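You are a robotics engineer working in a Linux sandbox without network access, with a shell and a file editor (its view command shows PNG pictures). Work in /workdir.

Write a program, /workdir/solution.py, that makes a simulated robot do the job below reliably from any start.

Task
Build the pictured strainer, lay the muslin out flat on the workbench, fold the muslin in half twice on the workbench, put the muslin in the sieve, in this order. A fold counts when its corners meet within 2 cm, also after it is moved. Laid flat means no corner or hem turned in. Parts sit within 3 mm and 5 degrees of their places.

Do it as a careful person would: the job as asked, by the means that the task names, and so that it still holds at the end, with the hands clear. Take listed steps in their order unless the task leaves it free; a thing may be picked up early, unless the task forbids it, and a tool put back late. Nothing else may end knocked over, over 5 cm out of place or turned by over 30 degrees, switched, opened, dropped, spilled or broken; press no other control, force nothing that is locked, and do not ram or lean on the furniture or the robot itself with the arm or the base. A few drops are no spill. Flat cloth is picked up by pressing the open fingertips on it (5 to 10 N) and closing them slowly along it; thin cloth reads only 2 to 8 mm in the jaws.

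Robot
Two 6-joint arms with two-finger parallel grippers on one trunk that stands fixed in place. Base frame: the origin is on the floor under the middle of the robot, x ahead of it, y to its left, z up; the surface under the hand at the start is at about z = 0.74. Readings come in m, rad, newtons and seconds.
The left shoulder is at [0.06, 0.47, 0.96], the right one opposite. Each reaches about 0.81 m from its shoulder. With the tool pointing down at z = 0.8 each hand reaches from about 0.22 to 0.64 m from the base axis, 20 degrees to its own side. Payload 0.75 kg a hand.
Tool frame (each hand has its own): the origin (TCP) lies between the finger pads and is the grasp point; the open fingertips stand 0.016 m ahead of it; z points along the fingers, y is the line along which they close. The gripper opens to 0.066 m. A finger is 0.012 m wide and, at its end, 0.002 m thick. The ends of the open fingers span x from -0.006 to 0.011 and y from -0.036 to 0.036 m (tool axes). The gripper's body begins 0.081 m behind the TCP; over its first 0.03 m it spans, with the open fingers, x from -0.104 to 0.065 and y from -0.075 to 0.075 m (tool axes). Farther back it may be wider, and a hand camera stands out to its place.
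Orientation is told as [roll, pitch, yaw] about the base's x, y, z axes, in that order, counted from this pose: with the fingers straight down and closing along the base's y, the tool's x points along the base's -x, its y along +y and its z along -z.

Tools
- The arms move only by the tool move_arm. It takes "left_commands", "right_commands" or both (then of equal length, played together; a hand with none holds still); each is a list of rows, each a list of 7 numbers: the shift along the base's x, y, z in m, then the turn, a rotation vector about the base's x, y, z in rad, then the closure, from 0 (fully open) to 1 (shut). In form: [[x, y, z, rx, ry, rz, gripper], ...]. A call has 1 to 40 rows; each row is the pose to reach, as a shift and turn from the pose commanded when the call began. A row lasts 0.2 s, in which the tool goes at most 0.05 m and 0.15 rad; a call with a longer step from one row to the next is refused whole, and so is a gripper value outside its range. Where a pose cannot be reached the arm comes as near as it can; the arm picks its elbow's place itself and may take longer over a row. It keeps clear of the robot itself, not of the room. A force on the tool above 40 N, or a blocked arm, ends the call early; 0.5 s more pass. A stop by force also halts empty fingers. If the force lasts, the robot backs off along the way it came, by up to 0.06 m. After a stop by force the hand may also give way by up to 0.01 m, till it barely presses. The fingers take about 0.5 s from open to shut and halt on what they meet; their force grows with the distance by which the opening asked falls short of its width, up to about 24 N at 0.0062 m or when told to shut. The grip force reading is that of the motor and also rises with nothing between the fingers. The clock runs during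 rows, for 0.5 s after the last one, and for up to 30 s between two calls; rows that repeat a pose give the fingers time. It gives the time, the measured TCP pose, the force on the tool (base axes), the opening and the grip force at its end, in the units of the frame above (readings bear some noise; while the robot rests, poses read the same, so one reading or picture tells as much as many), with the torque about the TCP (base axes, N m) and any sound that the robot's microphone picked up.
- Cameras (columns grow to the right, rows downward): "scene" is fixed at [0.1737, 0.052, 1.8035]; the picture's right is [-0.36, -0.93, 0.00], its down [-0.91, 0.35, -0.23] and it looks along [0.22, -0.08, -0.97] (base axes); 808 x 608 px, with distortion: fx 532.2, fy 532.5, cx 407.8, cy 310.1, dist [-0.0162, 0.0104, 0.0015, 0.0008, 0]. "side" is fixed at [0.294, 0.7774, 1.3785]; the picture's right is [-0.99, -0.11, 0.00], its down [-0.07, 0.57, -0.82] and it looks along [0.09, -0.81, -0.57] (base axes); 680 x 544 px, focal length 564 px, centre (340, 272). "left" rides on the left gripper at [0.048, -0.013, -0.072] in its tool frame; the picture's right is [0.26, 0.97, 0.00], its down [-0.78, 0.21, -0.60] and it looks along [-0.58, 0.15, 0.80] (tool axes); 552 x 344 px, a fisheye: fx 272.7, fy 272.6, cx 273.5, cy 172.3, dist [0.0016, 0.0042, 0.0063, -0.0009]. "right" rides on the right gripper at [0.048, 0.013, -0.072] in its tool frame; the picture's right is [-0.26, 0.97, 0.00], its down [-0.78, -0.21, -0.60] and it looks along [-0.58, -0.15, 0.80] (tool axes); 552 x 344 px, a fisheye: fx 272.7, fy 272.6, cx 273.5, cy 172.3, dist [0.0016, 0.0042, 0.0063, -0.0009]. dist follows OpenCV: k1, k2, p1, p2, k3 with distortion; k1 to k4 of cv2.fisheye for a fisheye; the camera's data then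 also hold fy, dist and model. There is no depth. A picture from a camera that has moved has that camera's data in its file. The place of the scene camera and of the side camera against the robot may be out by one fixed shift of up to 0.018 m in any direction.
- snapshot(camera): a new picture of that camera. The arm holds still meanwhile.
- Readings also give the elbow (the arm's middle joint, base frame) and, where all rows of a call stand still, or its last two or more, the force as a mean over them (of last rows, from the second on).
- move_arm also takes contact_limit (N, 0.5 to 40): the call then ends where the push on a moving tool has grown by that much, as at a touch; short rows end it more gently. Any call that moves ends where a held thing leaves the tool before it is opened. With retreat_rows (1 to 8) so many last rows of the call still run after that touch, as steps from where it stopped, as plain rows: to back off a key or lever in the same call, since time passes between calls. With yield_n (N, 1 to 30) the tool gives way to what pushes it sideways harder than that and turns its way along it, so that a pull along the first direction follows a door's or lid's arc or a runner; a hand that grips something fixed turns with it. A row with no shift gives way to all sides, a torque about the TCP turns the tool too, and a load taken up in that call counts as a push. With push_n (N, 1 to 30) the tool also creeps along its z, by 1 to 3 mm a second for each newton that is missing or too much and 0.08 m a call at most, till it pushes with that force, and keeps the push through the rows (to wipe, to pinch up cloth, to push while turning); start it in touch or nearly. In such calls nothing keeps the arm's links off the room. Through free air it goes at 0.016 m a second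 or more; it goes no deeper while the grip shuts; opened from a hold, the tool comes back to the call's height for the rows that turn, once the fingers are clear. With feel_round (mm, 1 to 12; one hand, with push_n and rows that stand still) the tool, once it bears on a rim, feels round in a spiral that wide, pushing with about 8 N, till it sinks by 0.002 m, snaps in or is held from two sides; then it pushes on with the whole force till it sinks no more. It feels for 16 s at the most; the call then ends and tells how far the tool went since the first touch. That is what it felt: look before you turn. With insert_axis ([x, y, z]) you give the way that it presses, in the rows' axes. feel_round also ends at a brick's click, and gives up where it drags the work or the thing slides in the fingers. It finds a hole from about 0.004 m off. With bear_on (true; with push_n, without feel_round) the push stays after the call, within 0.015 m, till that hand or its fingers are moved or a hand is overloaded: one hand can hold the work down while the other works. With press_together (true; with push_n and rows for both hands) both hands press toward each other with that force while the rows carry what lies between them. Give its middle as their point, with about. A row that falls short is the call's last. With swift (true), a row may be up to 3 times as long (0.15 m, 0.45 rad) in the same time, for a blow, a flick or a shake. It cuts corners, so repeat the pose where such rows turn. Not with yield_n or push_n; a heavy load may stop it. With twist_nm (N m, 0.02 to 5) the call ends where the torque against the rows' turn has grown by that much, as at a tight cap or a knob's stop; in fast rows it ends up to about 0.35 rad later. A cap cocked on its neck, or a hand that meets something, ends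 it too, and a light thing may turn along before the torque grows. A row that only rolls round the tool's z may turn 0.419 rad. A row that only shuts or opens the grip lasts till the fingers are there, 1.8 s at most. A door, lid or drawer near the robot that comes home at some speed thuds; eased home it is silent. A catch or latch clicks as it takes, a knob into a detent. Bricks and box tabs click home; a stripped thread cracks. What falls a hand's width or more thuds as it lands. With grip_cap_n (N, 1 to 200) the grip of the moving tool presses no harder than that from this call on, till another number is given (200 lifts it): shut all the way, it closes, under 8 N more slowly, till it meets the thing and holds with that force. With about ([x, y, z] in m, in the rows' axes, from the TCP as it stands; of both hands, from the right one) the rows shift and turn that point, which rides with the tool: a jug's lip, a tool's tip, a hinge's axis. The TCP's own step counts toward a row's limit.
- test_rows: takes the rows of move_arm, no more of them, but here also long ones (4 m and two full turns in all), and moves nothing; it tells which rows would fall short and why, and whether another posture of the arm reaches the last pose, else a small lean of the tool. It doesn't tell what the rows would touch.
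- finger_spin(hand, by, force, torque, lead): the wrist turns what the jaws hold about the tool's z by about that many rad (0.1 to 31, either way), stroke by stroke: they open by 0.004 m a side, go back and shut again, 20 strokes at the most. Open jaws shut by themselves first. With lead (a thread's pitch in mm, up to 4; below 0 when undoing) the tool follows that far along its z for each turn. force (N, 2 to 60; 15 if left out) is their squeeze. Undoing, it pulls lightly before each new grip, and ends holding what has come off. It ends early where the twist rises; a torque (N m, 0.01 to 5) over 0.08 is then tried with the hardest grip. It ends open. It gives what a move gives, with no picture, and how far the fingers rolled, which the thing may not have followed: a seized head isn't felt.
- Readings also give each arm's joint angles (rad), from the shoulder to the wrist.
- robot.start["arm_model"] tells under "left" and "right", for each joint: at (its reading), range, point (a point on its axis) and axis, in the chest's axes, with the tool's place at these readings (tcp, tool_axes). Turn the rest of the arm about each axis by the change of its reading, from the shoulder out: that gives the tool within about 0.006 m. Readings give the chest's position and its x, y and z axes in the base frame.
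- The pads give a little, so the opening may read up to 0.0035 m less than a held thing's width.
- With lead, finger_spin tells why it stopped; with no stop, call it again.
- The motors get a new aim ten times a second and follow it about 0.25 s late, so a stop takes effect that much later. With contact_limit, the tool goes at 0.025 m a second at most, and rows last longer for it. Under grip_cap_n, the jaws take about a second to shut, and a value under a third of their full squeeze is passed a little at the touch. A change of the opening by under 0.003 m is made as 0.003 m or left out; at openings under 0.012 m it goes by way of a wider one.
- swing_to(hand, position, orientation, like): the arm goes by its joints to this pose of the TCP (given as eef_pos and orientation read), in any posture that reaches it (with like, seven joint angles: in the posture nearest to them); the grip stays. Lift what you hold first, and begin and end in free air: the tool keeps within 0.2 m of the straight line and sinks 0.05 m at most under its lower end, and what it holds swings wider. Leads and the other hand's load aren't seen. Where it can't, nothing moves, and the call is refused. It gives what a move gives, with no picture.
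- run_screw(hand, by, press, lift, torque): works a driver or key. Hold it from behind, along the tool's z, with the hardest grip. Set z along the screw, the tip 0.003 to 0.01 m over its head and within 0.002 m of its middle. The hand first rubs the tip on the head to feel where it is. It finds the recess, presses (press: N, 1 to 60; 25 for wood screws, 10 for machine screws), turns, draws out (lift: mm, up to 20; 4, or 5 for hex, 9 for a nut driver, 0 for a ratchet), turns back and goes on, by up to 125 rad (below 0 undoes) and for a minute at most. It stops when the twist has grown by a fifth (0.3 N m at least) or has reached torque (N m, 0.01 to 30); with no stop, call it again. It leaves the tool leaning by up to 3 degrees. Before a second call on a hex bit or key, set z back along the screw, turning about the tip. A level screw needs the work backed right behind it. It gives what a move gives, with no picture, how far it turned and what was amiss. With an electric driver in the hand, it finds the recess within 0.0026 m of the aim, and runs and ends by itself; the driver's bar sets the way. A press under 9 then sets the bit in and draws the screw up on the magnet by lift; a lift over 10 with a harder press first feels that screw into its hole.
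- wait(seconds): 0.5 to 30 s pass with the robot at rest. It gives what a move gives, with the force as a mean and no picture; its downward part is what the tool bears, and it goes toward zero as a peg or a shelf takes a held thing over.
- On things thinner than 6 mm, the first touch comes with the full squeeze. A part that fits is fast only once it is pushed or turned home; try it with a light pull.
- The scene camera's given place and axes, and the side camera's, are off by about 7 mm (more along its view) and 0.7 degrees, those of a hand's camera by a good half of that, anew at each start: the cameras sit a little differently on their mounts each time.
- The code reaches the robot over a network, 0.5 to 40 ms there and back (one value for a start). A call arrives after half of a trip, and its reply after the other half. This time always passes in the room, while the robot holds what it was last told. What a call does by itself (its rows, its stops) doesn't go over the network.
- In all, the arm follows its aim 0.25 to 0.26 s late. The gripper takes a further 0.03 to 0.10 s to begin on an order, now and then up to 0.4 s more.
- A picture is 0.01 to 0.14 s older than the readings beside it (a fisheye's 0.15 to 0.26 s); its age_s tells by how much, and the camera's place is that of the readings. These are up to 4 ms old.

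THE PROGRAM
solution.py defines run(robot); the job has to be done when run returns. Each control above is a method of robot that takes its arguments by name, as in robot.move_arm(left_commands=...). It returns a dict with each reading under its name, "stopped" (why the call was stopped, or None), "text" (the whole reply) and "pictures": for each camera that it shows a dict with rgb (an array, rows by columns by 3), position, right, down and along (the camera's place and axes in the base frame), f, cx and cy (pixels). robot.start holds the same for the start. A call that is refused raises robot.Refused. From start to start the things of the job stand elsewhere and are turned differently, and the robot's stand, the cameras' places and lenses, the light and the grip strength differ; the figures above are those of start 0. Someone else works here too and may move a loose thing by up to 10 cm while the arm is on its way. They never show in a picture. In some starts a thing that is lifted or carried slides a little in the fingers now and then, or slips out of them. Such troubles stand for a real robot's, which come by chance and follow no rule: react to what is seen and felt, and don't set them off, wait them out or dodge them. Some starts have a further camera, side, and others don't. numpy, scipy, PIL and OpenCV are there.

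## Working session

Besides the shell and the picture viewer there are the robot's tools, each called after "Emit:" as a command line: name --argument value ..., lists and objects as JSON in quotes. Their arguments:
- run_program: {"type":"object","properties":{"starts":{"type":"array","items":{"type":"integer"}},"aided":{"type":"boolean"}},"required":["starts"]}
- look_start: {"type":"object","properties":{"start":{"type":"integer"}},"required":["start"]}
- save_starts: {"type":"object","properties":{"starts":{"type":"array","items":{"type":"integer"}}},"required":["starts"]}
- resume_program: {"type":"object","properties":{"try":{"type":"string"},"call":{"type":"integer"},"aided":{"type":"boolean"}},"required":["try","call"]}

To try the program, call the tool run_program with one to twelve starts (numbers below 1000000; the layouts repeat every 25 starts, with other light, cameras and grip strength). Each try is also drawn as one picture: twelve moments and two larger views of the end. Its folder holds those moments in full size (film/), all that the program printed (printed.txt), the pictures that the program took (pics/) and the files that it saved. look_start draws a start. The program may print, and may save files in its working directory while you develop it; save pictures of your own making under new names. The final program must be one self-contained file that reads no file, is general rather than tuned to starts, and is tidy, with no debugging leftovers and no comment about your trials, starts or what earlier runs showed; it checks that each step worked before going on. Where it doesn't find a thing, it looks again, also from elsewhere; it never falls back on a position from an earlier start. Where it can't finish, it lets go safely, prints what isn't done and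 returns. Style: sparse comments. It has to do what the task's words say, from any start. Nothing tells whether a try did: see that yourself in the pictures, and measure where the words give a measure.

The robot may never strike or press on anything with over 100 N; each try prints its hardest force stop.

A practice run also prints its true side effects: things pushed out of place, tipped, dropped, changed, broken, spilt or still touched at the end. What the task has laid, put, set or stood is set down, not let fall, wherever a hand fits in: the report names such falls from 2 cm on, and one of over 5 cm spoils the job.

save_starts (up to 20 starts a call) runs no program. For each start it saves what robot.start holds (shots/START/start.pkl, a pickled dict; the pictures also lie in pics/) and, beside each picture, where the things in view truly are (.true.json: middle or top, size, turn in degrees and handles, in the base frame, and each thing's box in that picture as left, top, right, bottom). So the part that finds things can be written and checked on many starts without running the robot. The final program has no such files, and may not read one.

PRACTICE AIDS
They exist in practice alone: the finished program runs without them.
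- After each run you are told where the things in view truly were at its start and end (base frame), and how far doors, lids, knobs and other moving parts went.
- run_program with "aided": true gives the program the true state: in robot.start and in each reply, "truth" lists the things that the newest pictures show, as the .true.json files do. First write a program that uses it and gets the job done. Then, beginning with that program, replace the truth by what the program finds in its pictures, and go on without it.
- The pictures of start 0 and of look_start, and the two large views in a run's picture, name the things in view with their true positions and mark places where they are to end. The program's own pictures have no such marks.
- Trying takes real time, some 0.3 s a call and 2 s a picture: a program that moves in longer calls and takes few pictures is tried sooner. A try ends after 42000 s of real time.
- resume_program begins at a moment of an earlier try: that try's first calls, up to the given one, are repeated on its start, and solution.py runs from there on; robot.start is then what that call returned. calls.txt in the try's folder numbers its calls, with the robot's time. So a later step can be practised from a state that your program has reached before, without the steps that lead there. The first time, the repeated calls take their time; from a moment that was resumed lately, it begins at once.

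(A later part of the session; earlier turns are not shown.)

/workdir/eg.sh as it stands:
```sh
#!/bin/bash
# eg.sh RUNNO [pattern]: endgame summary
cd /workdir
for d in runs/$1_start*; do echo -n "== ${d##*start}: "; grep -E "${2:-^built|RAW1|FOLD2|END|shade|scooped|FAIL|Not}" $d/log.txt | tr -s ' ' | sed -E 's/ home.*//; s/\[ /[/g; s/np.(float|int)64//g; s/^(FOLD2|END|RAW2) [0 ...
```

Emit:
run_program --starts '[27,28,30,33,36,39,41,44]' --aided true

```text
start 27: the program ran to its end; ended at 511 s after 369 calls; force stops 0; side effects: none; picture: runs/076_start27/film.png
truly, at the start (base frame, m): bamboo leg middle [0.392, 0.387, 0.81], turned 87.0 degrees; bamboo leg middle [0.389, 0.327, 0.81], turned 87.0 degrees; bamboo leg middle [0.385, 0.267, 0.81], turned 87.0 degrees; bamboo leg middle [0.382, 0.207, 0.81], turned 87.0 degrees; sieve middle [0.557, 0.467, 0.772], turned -93.0 degrees; muslin middle [0.46, -0.065, 0.761], its own corners [[0.55, -0.058, 0.748], [0.495, -0.015, 0.741], [0.384, -0.01, 0.741], [0.458, -0.168, 0.741]], 22% lying open; workbench top [0.637, -0.043, 0.74], turned 87.0 degrees; sieve top [0.557, 0.467, 0.772], turned 87.0 degrees; drip stand middle [0.543, 0.228, 0.771], turned -93.0 degrees; parts board middle [0.515, 0.35, 0.75], turned -93.0 degrees; basket middle [0.397, -0.4, 0.765], turned -93.0 degrees
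truly, at the end (base frame, m): bamboo leg middle [0.624, 0.139, 0.816], turned 125.0 degrees; bamboo leg middle [0.634, 0.315, 0.816], turned 107.0 degrees; bamboo leg middle [0.449, 0.15, 0.816], turned 79.0 degrees; bamboo leg middle [0.459, 0.325, 0.816], turned 58.0 degrees; sieve middle [0.542, 0.232, 0.883], turned -93.0 degrees; muslin middle [0.529, 0.176, 0.878], its own corners [[0.457, 0.126, 0.814], [0.482, 0.3, 0.884], [0.479, 0.299, 0.889], [0.463, 0.128, 0.822]], 35% lying open; workbench top [0.637, -0.043, 0.74], turned 87.0 degrees; sieve top [0.542, 0.232, 0.883], turned 87.0 degrees; yellow key middle [0.416, -0.666, 0.773], slid to -0.0 (shut 0.0, open 0.002); basket middle [0.397, -0.4, 0.765], turned -93.0 degrees; pouch middle [0.375, -0.774, 0.759]; small balance middle [0.496, -0.621, 0.772], turned -93.0 degrees
truly, parts that move: yellow key slides from 0 (shut) to 2 (open) mm: -0 at the start, -0 to -0 on the way, -0 at the end

start 28: the program ran to its end; ended at 606 s after 414 calls; force stops 0; side effects: none; picture: runs/076_start28/film.png
truly, at the start (base frame, m): bamboo leg middle [0.389, 0.159, 0.81], turned 90.0 degrees; bamboo leg middle [0.389, 0.099, 0.81], turned 90.0 degrees; bamboo leg middle [0.39, 0.039, 0.81], turned 90.0 degrees; bamboo leg middle [0.39, -0.021, 0.81], turned 90.0 degrees; sieve middle [0.617, 0.281, 0.772], turned -86.0 degrees; muslin middle [0.439, -0.29, 0.76], its own corners [[0.523, -0.286, 0.746], [0.464, -0.236, 0.741], [0.362, -0.235, 0.741], [0.435, -0.39, 0.741]], 22% lying open; workbench top [0.66, -0.255, 0.74], turned 90.0 degrees; sieve top [0.617, 0.281, 0.772], turned 94.0 degrees; parts board middle [0.514, 0.13, 0.75], turned -90.0 degrees; drip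 stand middle [0.55, 0.01, 0.771], turned -90.0 degrees
truly, at the end (base frame, m): bamboo leg middle [0.687, 0.153, 0.816], turned 142.0 degrees; bamboo leg middle [0.511, 0.152, 0.816], turned 94.0 degrees; bamboo leg middle [0.513, -0.024, 0.816], turned 74.0 degrees; sieve middle [0.601, 0.064, 0.883], turned -89.0 degrees; muslin middle [0.608, 0.07, 0.887], its own corners [[0.532, 0.122, 0.884], [0.538, 0.135, 0.889], [0.543, 0.136, 0.89], [0.563, 0.133, 0.899]], 27% lying open; workbench top [0.66, -0.255, 0.74], turned 90.0 degrees; sieve top [0.601, 0.064, 0.883], turned 91.0 degrees; basket middle [0.442, -0.626, 0.765], turned -90.0 degrees; parts board middle [0.514, 0.129, 0.75], turned -90.0 degrees; steel platter middle [0.617, -0.625, 0.752], turned -90.0 degrees; drip stand middle [0.6, 0.064, 0.771], turned -90.0 degrees; small balance middle [0.555, -0.84, 0.772], turned -90.0 degrees; yellow key middle [0.477, -0.89, 0.773], slid to -0.0 (shut 0.0, open 0.002)
truly, parts that move: yellow key slides from 0 (shut) to 2 (open) mm: -0 at the start, -0 to -0 on the way, -0 at the end

start 30: the program ran to its end; ended at 393 s after 347 calls; force stops 1, the hardest at 40 N; side effects: none; picture: runs/076_start30/film.png
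truly, at the start (base frame, m): bamboo leg middle [0.338, 0.324, 0.81], turned 89.0 degrees; bamboo leg middle [0.336, 0.264, 0.81], turned 89.0 degrees; bamboo leg middle [0.335, 0.204, 0.81], turned 89.0 degrees; bamboo leg middle [0.334, 0.144, 0.81], turned 89.0 degrees; sieve middle [0.551, 0.4, 0.772], turned 178.0 degrees; muslin middle [0.461, -0.12, 0.76], its own corners [[0.552, -0.113, 0.741], [0.5, -0.052, 0.741], [0.399, -0.062, 0.741], [0.477, -0.2, 0.741]], 21% lying open; workbench top [0.599, -0.096, 0.74], turned 89.0 degrees; sieve top [0.551, 0.4, 0.772], turned -2.0 degrees; drip stand middle [0.495, 0.171, 0.771], turned -91.0 degrees; parts board middle [0.462, 0.292, 0.75], turned -91.0 degrees; basket middle [0.374, -0.462, 0.765], turned -91.0 degrees
truly, at the end (base frame, m): bamboo leg middle [0.579, 0.253, 0.816], turned 102.0 degrees; bamboo leg middle [0.401, 0.078, 0.816], turned 72.0 degrees; bamboo leg middle [0.403, 0.254, 0.816], turned 139.0 degrees; sieve middle [0.491, 0.165, 0.883], turned 179.0 degrees; muslin middle [0.487, 0.155, 0.887], its own corners [[0.415, 0.213, 0.888], [0.42, 0.211, 0.884], [0.42, 0.212, 0.886], [0.423, 0.225, 0.884]], 26% lying open; workbench top [0.599, -0.096, 0.74], turned 89.0 degrees; sieve top [0.491, 0.165, 0.883], turned 89.0 degrees; basket middle [0.374, -0.462, 0.765], turned -91.0 degrees; parts board middle [0.462, 0.292, 0.75], turned -91.0 degrees; steel platter middle [0.549, -0.465, 0.752], turned -91.0 degrees; drip stand middle [0.49, 0.165, 0.771], turned -91.0 degrees; small balance middle [0.482, -0.679, 0.772], turned -91.0 degrees; yellow key middle [0.403, -0.727, 0.773], slid to -0.0 (shut 0.0, open 0.002)
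truly, parts that move: yellow key slides from 0 (shut) to 2 (open) mm: -0 at the start, -0 to -0 on the way, -0 at the end

start 33: the program ran to its end; ended at 512 s after 383 calls; force stops 0; side effects: none; picture: runs/076_start33/film.png
truly, at the start (base frame, m): bamboo leg middle [0.353, 0.195, 0.81], turned 87.0 degrees; bamboo leg middle [0.35, 0.135, 0.81], turned 87.0 degrees; bamboo leg middle [0.347, 0.075, 0.81], turned 87.0 degrees; bamboo leg middle [0.344, 0.015, 0.81], turned 87.0 degrees; sieve middle [0.571, 0.295, 0.772], turned -1.0 degrees; muslin middle [0.395, -0.225, 0.758], its own corners [[0.486, -0.234, 0.744], [0.445, -0.159, 0.741], [0.325, -0.15, 0.741], [0.392, -0.32, 0.741]], 24% lying open; workbench top [0.6, -0.234, 0.74], turned 87.0 degrees; sieve top [0.571, 0.295, 0.772], turned 179.0 degrees; parts board middle [0.477, 0.158, 0.75], turned -93.0 degrees; drip stand middle [0.505, 0.036, 0.771], turned -93.0 degrees
truly, at the end (base frame, m): bamboo leg middle [0.474, 0.177, 0.816], turned 93.0 degrees; bamboo leg middle [0.465, 0.002, 0.816], turned 75.0 degrees; bamboo leg middle [0.641, -0.008, 0.816], turned 66.0 degrees; sieve middle [0.558, 0.085, 0.883], turned -3.0 degrees; muslin middle [0.558, 0.081, 0.89], its own corners [[0.494, 0.146, 0.885], [0.493, 0.145, 0.89], [0.497, 0.145, 0.884], [0.509, 0.147, 0.889]], 25% lying open; workbench top [0.6, -0.234, 0.74], turned 87.0 degrees; sieve top [0.558, 0.085, 0.883], turned 87.0 degrees; basket middle [0.361, -0.592, 0.765], turned -93.0 degrees; steel platter middle [0.536, -0.601, 0.752], turned -93.0 degrees; parts board middle [0.477, 0.158, 0.75], turned -93.0 degrees; small balance middle [0.461, -0.813, 0.772], turned -93.0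 degrees; drip stand middle [0.558, 0.085, 0.771], turned -93.0 degrees; yellow key middle [0.381, -0.858, 0.773], slid to -0.0 (shut 0.0, open 0.002)
truly, parts that move: yellow key slides from 0 (shut) to 2 (open) mm: -0 at the start, -0 to -0 on the way, -0 at the end

start 36: the program ran to its end; ended at 445 s after 367 calls; force stops 0; side effects: none; picture: runs/076_start36/film.png
truly, at the start (base frame, m): bamboo leg middle [0.335, 0.333, 0.81], turned 91.0 degrees; bamboo leg middle [0.336, 0.273, 0.81], turned 91.0 degrees; bamboo leg middle [0.337, 0.213, 0.81], turned 91.0 degrees; bamboo leg middle [0.338, 0.153, 0.81], turned 91.0 degrees; sieve middle [0.553, 0.444, 0.772], turned -10.0 degrees; muslin middle [0.397, -0.078, 0.762], its own corners [[0.46, -0.142, 0.754], [0.461, -0.054, 0.74], [0.344, 0.003, 0.742], [0.377, -0.147, 0.741]], 23% lying open; workbench top [0.61, -0.078, 0.74], turned 91.0 degrees; sieve top [0.553, 0.444, 0.772], turned 170.0 degrees; drip stand middle [0.497, 0.185, 0.771], turned -89.0 degrees; parts board middle [0.461, 0.305, 0.75], turned -89.0 degrees
truly, at the end (base frame, m): bamboo leg middle [0.409, 0.275, 0.816], turned 99.0 degrees; bamboo leg middle [0.413, 0.099, 0.817], turned 86.0 degrees; bamboo leg middle [0.586, 0.278, 0.816], turned 118.0 degrees; sieve middle [0.5, 0.189, 0.883], turned 1.0 degrees; muslin middle [0.499, 0.183, 0.886], its own corners [[0.43, 0.236, 0.894], [0.429, 0.235, 0.894], [0.428, 0.24, 0.891], [0.43, 0.238, 0.887]], 26% lying open; workbench top [0.61, -0.078, 0.74], turned 91.0 degrees; sieve top [0.5, 0.189, 0.883], turned 91.0 degrees; basket middle [0.396, -0.451, 0.765], turned -89.0 degrees; parts board middle [0.461, 0.305, 0.75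], turned -89.0 degrees; steel platter middle [0.571, -0.449, 0.752], turned -89.0 degrees; drip stand middle [0.499, 0.189, 0.771], turned -89.0 degrees; small balance middle [0.511, -0.664, 0.772], turned -89.0 degrees; yellow key middle [0.433, -0.715, 0.773], slid to -0.0 (shut 0.0, open 0.002)
truly, parts that move: yellow key slides from 0 (shut) to 2 (open) mm: -0 at the start, -0 to -0 on the way, -0 at the end

start 39: the program ran to its end; ended at 651 s after 455 calls; force stops 0; side effects: none; picture: runs/076_start39/film.png
truly, at the start (base frame, m): bamboo leg middle [0.344, 0.343, 0.81], turned 90.0 degrees; bamboo leg middle [0.344, 0.283, 0.81], turned 90.0 degrees; bamboo leg middle [0.345, 0.223, 0.81], turned 90.0 degrees; bamboo leg middle [0.345, 0.163, 0.81], turned 90.0 degrees; sieve middle [0.554, 0.442, 0.772], turned 98.0 degrees; muslin middle [0.503, -0.109, 0.758], its own corners [[0.584, -0.113, 0.741], [0.537, -0.061, 0.741], [0.456, -0.097, 0.741], [0.51, -0.166, 0.741]], 20% lying open; workbench top [0.616, -0.069, 0.74], turned 90.0 degrees; sieve top [0.554, 0.442, 0.772], turned -82.0 degrees; drip stand middle [0.505, 0.195, 0.771], turned -90.0 degrees; parts board middle [0.469, 0.314, 0.75], turned -90.0 degrees; basket middle [0.4, -0.441, 0.765], turned -90.0 degrees
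truly, at the end (base frame, m): bamboo leg middle [0.593, 0.102, 0.816], turned 136.0 degrees; bamboo leg middle [0.611, 0.277, 0.816], turned 106.0 degrees; bamboo leg middle [0.436, 0.295, 0.816], turned 93.0 degrees; bamboo leg middle [0.418, 0.12, 0.816], turned 92.0 degrees; sieve middle [0.515, 0.199, 0.883], turned 84.0 degrees; muslin middle [0.509, 0.2, 0.886], its own corners [[0.447, 0.269, 0.89], [0.447, 0.267, 0.889], [0.446, 0.261, 0.898], [0.453, 0.265, 0.898]], 26% lying open; workbench top [0.616, -0.069, 0.74], turned 90.0 degrees; sieve top [0.515, 0.199, 0.883], turned 84.0 degrees; basket middle [0.4, -0.441, 0.765], turned -90.0 degrees; parts board middle [0.469, 0.315, 0.75], turned -90.0 degrees; steel platter middle [0.575, -0.44, 0.752], turned -90.0 degrees; drip stand middle [0.514, 0.198, 0.771], turned -96.0 degrees; small balance middle [0.514, -0.655, 0.772], turned -90.0 degrees; yellow key middle [0.436, -0.706, 0.773], slid to -0.0 (shut 0.0, open 0.002)
truly, parts that move: yellow key slides from 0 (shut) to 2 (open) mm: -0 at the start, -0 to -0 on the way, -0 at the end

start 41: the program ran to its end; ended at 251 s after 194 calls; force stops 0; side effects: none; picture: runs/076_start41/film.png
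truly, at the start (base frame, m): bamboo leg middle [0.328, 0.351, 0.81], turned 93.0 degrees; bamboo leg middle [0.33, 0.291, 0.81], turned 93.0 degrees; bamboo leg middle [0.333, 0.231, 0.81], turned 93.0 degrees; bamboo leg middle [0.336, 0.171, 0.81], turned 93.0 degrees; sieve middle [0.512, 0.465, 0.772], turned -10.0 degrees; muslin middle [0.499, -0.123, 0.759], its own corners [[0.584, -0.092, 0.748], [0.516, -0.046, 0.741], [0.424, -0.097, 0.773], [0.525, -0.211, 0.74]], 21% lying open; workbench top [0.615, -0.052, 0.74], turned 93.0 degrees; sieve top [0.512, 0.465, 0.772], turned 170.0 degrees; drip stand middle [0.494, 0.208, 0.771], turned -87.0 degrees; parts board middle [0.454, 0.326, 0.75], turned -87.0 degrees; leaflet middle [0.778, 0.183, 0.873], turned -90.0 degrees; basket middle [0.412, -0.431, 0.765], turned -87.0 degrees
truly, at the end (base frame, m): bamboo leg middle [0.66, 0.153, 0.75], turned 18.0 degrees; bamboo leg middle [0.637, 0.158, 0.752], turned -163.0 degrees; bamboo leg middle [0.547, 0.159, 0.816], turned 94.0 degrees; bamboo leg middle [0.544, 0.335, 0.816], turned 128.0 degrees; sieve middle [0.511, 0.476, 0.772], turned -9.0 degrees; muslin middle [0.499, -0.123, 0.759], its own corners [[0.584, -0.092, 0.748], [0.516, -0.046, 0.741], [0.424, -0.097, 0.773], [0.525, -0.211, 0.74]], 21% lying open; workbench top [0.615, -0.052, 0.74], turned 93.0 degrees; sieve top [0.511, 0.476, 0.772], turned 171.0 degrees; basket middle [0.412, -0.431, 0.765], turned -87.0 degrees; yellow key middle [0.458, -0.695, 0.773], slid to -0.0 (shut 0.0, open 0.002)
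truly, parts that move: yellow key slides from 0 (shut) to 2 (open) mm: -0 at the start, -0 to -0 on the way, -0 at the end

start 44: the program ran to its end; ended at 635 s after 459 calls; force stops 0; side effects: none; picture: runs/076_start44/film.png
truly, at the start (base frame, m): bamboo leg middle [0.32, 0.198, 0.81], turned 91.0 degrees; bamboo leg middle [0.322, 0.138, 0.81], turned 91.0 degrees; bamboo leg middle [0.323, 0.078, 0.81], turned 91.0 degrees; bamboo leg middle [0.325, 0.018, 0.81], turned 91.0 degrees; sieve middle [0.454, 0.321, 0.772], turned 2.0 degrees; muslin middle [0.422, -0.214, 0.755], its own corners [[0.539, -0.203, 0.743], [0.473, -0.141, 0.741], [0.364, -0.128, 0.744], [0.36, -0.345, 0.742]], 37% lying open; workbench top [0.6, -0.21, 0.74], turned 91.0 degrees; sieve top [0.454, 0.321, 0.772], turned -178.0 degrees; parts board middle [0.446, 0.171, 0.75], turned -89.0 degrees; drip stand middle [0.484, 0.052, 0.771], turned -89.0 degrees; basket middle [0.39, -0.586, 0.765], turned -89.0 degrees
truly, at the end (base frame, m): bamboo leg middle [0.619, 0.2, 0.816], turned 152.0 degrees; bamboo leg middle [0.443, 0.198, 0.816], turned 96.0 degrees; bamboo leg middle [0.445, 0.022, 0.816], turned 77.0 degrees; sieve middle [0.533, 0.111, 0.883], turned 1.0 degrees; muslin middle [0.528, 0.108, 0.888], its own corners [[0.473, 0.164, 0.893], [0.47, 0.165, 0.892], [0.444, 0.161, 0.898], [0.508, 0.129, 0.886]], 26% lying open; workbench top [0.6, -0.21, 0.74], turned 91.0 degrees; sieve top [0.533, 0.111, 0.883], turned 91.0 degrees; basket middle [0.39, -0.586, 0.765], turned -89.0 degrees; steel platter middle [0.565, -0.581, 0.752], turned -89.0 degrees; parts board middle [0.453, 0.181, 0.75], turned -88.0 degrees; drip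 stand middle [0.532, 0.111, 0.771], turned -89.0 degrees; small balance middle [0.507, -0.798, 0.772], turned -89.0 degrees; yellow key middle [0.431, -0.85, 0.773], slid to -0.0 (shut 0.0, open 0.002)
truly, parts that move: yellow key slides from 0 (shut) to 2 (open) mm: -0 at the start, -0 to -0 on the way, -0 at the end
```

```bash
cd /workdir && ./eg.sh 076 && cat runs/076_start41/build.txt | tail -60
```

```text
== 27: built 217;RAW1 289 L [-9 -10] R [10 7] z [1 17 9 1]; shade 940 1282; shade 490 772; shade 586 627; shade 574 556;FOLD2 [-8 1] [49 -89] [-32 -75] z [1 7 12 1] gap 106 106; scooped 1.9 [-8 3 -41] [-2 2 -43] [-51 -34 35] [27 -7 30];END [-3 -1] [-11 -173] [-16 -175] z [144 149 82 74] gap 176 190;FAIL Failure('the muslin does not lie folded in the sieve') [('run', 2735), ('work', 2535)];Not done: putting it in the sieve (the muslin does not lie folded in the sieve).;
== 28: built 271;RAW1 479 L [8 -1] R [-20 23] z [1 18 11 2]; shade 469 1768; shade 0 11;FOLD2 [9 11] [14 12] [37 5] z [1 5 6 14] gap 37 40; scooped 2.7 [-3 -3 -25] [-15 -6 -35] [-19 -7 -36] [-39 -15 -26];END [6 13] [11 14] [31 11] z [144 149 150 159] gap 33 36;
== 30: built 211;RAW1 292 L [-2 -2] R [9 0] z [1 9 8 1]; shade 0 0; shade 0 0;FOLD2 [-5 -2] [1 14] [-6 4] z [1 1 1 3] gap 17 17; scooped 2.9 [3 -3 -11] [5 -3 -13] [-1 -2 -27] [7 -6 -23];END [0 1] [2 14] [-5 2] z [144 146 144 148] gap 14 15;
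== 33: built 243;RAW1 412 L [12 -4] R [-3 17] z [6 15 11 1]; shade 0 0; shade 0 0;FOLD2 [12 0] [-4 0] [-6 0] z [1 6 2 10] gap 18 18; scooped 2.8 [-2 -1 -25] [-15 -2 -27] [2 -1 -31] [5 -5 -33];END [12 3] [-3 1] [-4 0] z [144 149 145 150] gap 16 16;
== 36: built 207;RAW1 346 L [-2 4] R [11 12] z [8 13 2 1]; shade 15 11; shade 0 7;FOLD2 [-3 5] [-4 -4] [-2 -3] z [4 6 13 13] gap 9 11; scooped 2.8 [0 -1 -19] [2 -2 -23] [4 -2 -21] [2 -4 -21];END [-2 2] [-1 -3] [0 -2] z [147 151 154 154] gap 5 8;
== 39: built 214;RAW1 552 L [-1 3] R [14 10] z [15 19 6 7]; shade 27 0; shade 0 0;FOLD2 [-1 1] [2 -2] [-3 -4] z [7 9 16 18] gap 5 12; scooped 4.4 [3 1 -32] [5 0 -34] [2 -7 -35] [6 -7 -34];END [0 2] [6 -2] [-1 -6] z [149 150 158 158] gap 8 11;
== 41: FAIL Failure('no leg is in reach for one of the sockets') [('run', 2735), ('work', 1781), ('legs', 1;Not done: building the strainer, laying the muslin out flat, folding it in half twice, putting it in;
== 44: built 260;RAW1 527 L [1 -7] R [-1 9] z [8 7 1 1]; shade 318 89; shade 0 0;FOLD2 [-11 3] [34 -40] [2 -3] z [6 1 2 9] gap 62 62; scooped 2.0 [-7 0 -26] [23 4 -27] [-35 -9 7] [-2 -2 -31];END [-26 -3] [37 -37] [3 -1] z [152 158 146 153] gap 72 73;
  hover 26 0.41 0.57 off [-1.1843  0.9707 30.5265] held [24.0314  3.2258 29.1028] tilt [ 3.2463 -3.6568] ('TRUE', array([ 19.2, -10.3,  14.5]), 25)
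  hover 27 0.73 0.69 off [-3.0082  1.8994 27.218 ] held [29.3518  2.9804 28.197 ] tilt [ 5.7539 -4.2832] ('TRUE', array([ 20.2, -10.3,  13.5]), 23)
  hover 28 0.69 0.64 off [-2.6517  1.2603 26.2231] held [30.5548  3.0811 27.6502] tilt [ 3.7238 -2.3847] ('TRUE', array([17.2, -8.2, 14.5]), 19)
  probe [ 3.6319 -2.8464 23.584 ]
  felt [-5.4956  4.3424 19.5295]
  felt [-3.6965 11.7172  3.5101]
  planted 0.28 [ 4.0342  1.6882 22.7864] [3.8439 2.7415] 0.0
  planted 0.33 [ 5.9534  0.9609 16.6194] [ 0.687  -2.4689] 0.13
  planted 0.46 [ 3.9992 -1.7118 -0.4425] [3.5377 3.0807] 0.18
relocate 0.88125 0.8939393939393939 [0. 0.] [-0.1232 -0.0124]
corner (1, -1) left 0.28 108.8 0.2815055136691058
  leg seen 0.6 [ 2.063   2.037  -0.2824]
  leg seen 0.86 [ 2.0229 -5.6991 -2.6194]
  socket 38 0.63 0.67 [ 3.0934  1.0622 -0.0163]
  hover 39 0.62 0.79 off [ 6.3865 -0.5901 33.6912] held [12.7095  3.4032 54.48  ] tilt [-6.3878  2.8156] ('TRUE', array([ 9.5, -0.9, 37.5]), 8)
  hover 40 0.65 0.93 off [-3.613   1.6273 39.8918] held [14.2169  2.8107 47.2976] tilt [-0.7794 -0.2898] ('TRUE', array([10.4, -4. , 36.5]), 15)
  hover 41 0.76 0.89 off [-2.4496  1.1714 37.8229] held [15.7032  1.9497 40.6752] tilt [ 1.2271 -0.6461] ('TRUE', array([14.3, -5.1, 28.5]), 16)
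  hover 42 0.65 0.89 off [-2.2345  0.6955 35.6844] held [16.773   1.5086 35.6516] tilt [ 1.2351 -0.4933] ('TRUE', array([15.3, -5.1, 21.5]), 14)
  hover 43 0.66 0.97 off [-2.3833  1.3954 33.0054] held [18.6037  1.7286 33.6211] tilt [ 2.3924 -2.0775] ('TRUE', array([17.3, -7.2, 16.5]), 17)
  hover 44 0.76 0.83 off [-1.3612 -0.4645 36.4799] held [20.5355  1.8965 32.5154] tilt [ 2.831  -1.9143] ('TRUE', array([19.2, -9.3, 20.5]), 18)
  hover 45 0.63 0.75 off [-1.5836 -2.3306 35.6796] held [24.2064  2.3707 30.6298] tilt [ 3.5284 -3.71  ] ('TRUE', array([ 24. , -14.5,  17.5]), 25)
  probe [ 3.3048 -2.3229 26.1912]
  felt [ 0.7201  0.1131 27.6333]
  socket 48 0.64 0.7 [-1.9162  4.4474  0.9981]
  hover 50 0.71 0.85 off [-3.9895  2.3993 39.3986] held [27.2196  1.9342 26.8539] tilt [ 5.1147 -3.4234] ('TRUE', array([ 25. , -13.5,  20.5]), 31)
  hover 51 0.61 0.69 off [-0.3246  0.9949 31.8666] held [27.297   1.7977 27.2654] tilt [ 0.8737 -0.4224] ('TRUE', array([ 26.1, -12.5,  16.5]), 26)
  hover 52 0.69 0.67 off [-2.4617  1.366  26.8545] held [27.7365  2.1376 27.3054] tilt [ 1.7442 -1.3372] ('TRUE', array([ 25.1, -12.5,  10.5]), 28)
  hover 53 0.66 0.64 off [ 0.5865  0.3585 31.5717] held [27.9578  2.2758 27.5446] tilt [-0.1017 -0.2462] ('TRUE', array([ 26.1, -12.5,  16.5]), 26)
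  probe [ 3.188  -2.9023 21.5121]
  felt [ 1.3112 -0.8142 15.2706]
  felt [ 6.0679 -4.8346  9.3777]
  felt [ 6.5151 -0.7733 -5.2947]
  planted 0.45 [ 4.3741 -0.4102 17.0273] [5.8887 1.9851] 0.0
  planted 0.54 [ -1.444    2.3242 -13.084 ] [ 1.3421 -0.1674] 0.13
  planted 0.37 [ 1.1259  1.6311 23.0619] [1.3199 1.4914] 0.18
relocate 0.865625 0.7803030303030303 [0. 0.] [0.2703 0.1313]
corner (1, -1) left 0.22 185.2 0.22505619336421712
  leg seen 0.98 [ 2.2104 -3.5893 -0.1793]
  leg seen 0.93 [ 2.0691 -1.0511 -0.7754]
  socket 64 0.66 0.69 [2.9841 0.8037 0.2025]
  hover 65 0.93 0.93 off [ 3.7486 -0.8253 37.2899] held [18.1888  2.321  54.6736] tilt [-4.6556  4.2085] ('TRUE', array([ 1. ,  1.9, 33.5]), 5)
  hover 66 0.9 0.94 off [-1.5635  0.8138 26.9525] held [17.9888  2.3807 54.601 ] tilt [ 0.227 -0.484] ('TRUE', array([-0. , -1. , 23.5]), 2)
  hover 67 0.94 0.97 off [-0.3757  0.3926 30.7055] held [18.3479  2.3215 54.6221] tilt [ 0.2759 -0.1284] ('TRUE', array([ 2. , -2.1, 27.5]), 2)
  probe [ 0.5866 -0.4722 16.0791]
  felt [-1.9911  0.7832  6.7881]
  felt [ 0.2222 -0.2265  3.3778]
  planted 0.87 [-1.8673  0.2718  1.6924] [0.7432 0.5754] 0.0
corner (1, 1) left 0.1 215.4 0.050000000000000065
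  leg seen 0.9 [-2.0096 -0.5276  1.3789]
  leg seen 0.93 [ 1.7665 -1.3917 -0.2809]
  socket 74 0.81 0.94 [-2.6113  3.0342 -0.0042]
  hover 75 0.67 0.95 off [ 0.3126  1.7064 45.7089] held [ 7.7523  2.4195 44.8636] tilt [-2.9823  0.6265] ('TRUE', array([ 4.1,  1.9, 39.5]), 1)
  hover 76 0.88 0.92 off [ 2.1271 -1.0899 26.3737] held [ 6.8624  2.6662 49.6247] tilt [2.814  0.2578] ('TRUE', array([ 7. , -2.1, 24.5]), 4)
  hover 77 0.95 0.87 off [-0.1755 -1.7738 29.9791] held [ 6.5603  2.8486 50.645 ] tilt [-0.3089 -0.0958] ('TRUE', array([ 2. , -3. , 28.5]), 1)
  hover 78 0.97 0.96 off [ 0.8066 -0.8591 28.5617] held [ 6.6091  2.7669 50.6824] tilt [0.1604 0.0736] ('TRUE', array([ 3. , -1.1, 27.5]), 2)
  hover 79 0.97 0.96 off [ 0.7729 -0.2823 31.1919] held [ 6.5799  2.8021 50.7128] tilt [-0.1847  0.2284] ('TRUE', array([ 3. , -1.1, 30.5]), 1)
  probe [-1.3957  0.6539 12.1597]
  felt [-0.708   0.9867  3.4165]
  planted 0.88 [-2.3678  0.8459  3.7398] [-0.9934  0.6707] 0.0
  end ('TRUE', array([ 58., 230.,  24.]), 0, -10.0, [0.748, 0.796]) [(array([ 1. , -0.1, -0.5]), 0), (array([ 1.1,  1. , -0.5]), 0), (array([176. ,  -0.1,  -0.5]), 0), (array([176.1,   1. ,  -0.5]), 0)]
```

```bash
cd /workdir; ls; wc src/*.py
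```

```text
__pycache__
bak_src.tgz
big.pkl
bl.sh
cl.sh
corners.npy
crops.py
devlib.py
e1.py
e2.py
ed.py
eg.sh
fake.py
fakestrip.py
flib.py
hands.py
heaps.pkl
last.sh
lg.sh
m3.sh
mk.sh
mock.py
mock2.py
mock3.py
mock3_all.py
mock3_one.py
mock3_stages.py
mock3_stages_old.py
pics
pv.py
raw.py
rl.sh
runs
sheet.py
shots
show.py
smoke.py
smokeb.py
solution.py
src
src_v1
src_v10
src_v11
src_v12
src_v13
src_v2
src_v3
src_v4
src_v5
src_v6
src_v7
src_v8
src_v9
st.py
start0
states
t7.py
tags.py
tr.py
v
vv.py
   307   2239  16344 src/arm.py
    62    333   2808 src/arm0.py
   166    610   4826 src/base.py
   446   2967  24073 src/build.py
   124    782   6069 src/calib.py
   154   1042   7872 src/cloth.py
   180    532   9871 src/dev.py
   177   1094   7752 src/edges.py
    34     40   1518 src/exp1.py
    33     62   1485 src/exp10.py
    16     34    757 src/exp11.py
    67    197   3778 src/exp12.py
    31     83   1799 src/exp13.py
    25     46    939 src/exp14.py
    68    137   3780 src/exp15.py
    85    265   5599 src/exp16.py
     5      5    204 src/exp17.py
    26     53   1098 src/exp18.py
    27     58   2174 src/exp19.py
    24     44   1114 src/exp2.py
    16     37    902 src/exp20.py
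    14     31    799 src/exp21.py
    30     67   1461 src/exp22.py
    13     23    678 src/exp23.py
    27     61   1433 src/exp24.py
    34     81   2196 src/exp25.py
    10     25    542 src/exp26.py
    31     86   2035 src/exp27.py
    26     57   1373 src/exp28.py
    18     27   1063 src/exp3.py
    16     29    812 src/exp4.py
    13     16    252 src/exp5.py
    20     38   1017 src/exp6.py
     9      8    276 src/exp7.py
    67    126   2859 src/exp8.py
    37     47   1663 src/exp9.py
   749   5733  46354 src/fold.py
   464   3531  27770 src/fold_gather.py
   192   1487  11684 src/fold_old.py
   521   4055  31948 src/fold_roll.py
    54    252   2323 src/job.py
    19     62    597 src/main.py
   192   1312   9567 src/parts.py
   171   1282   9564 src/reach.py
     3      5     74 src/var.py
  4803  29101 263102 total
```

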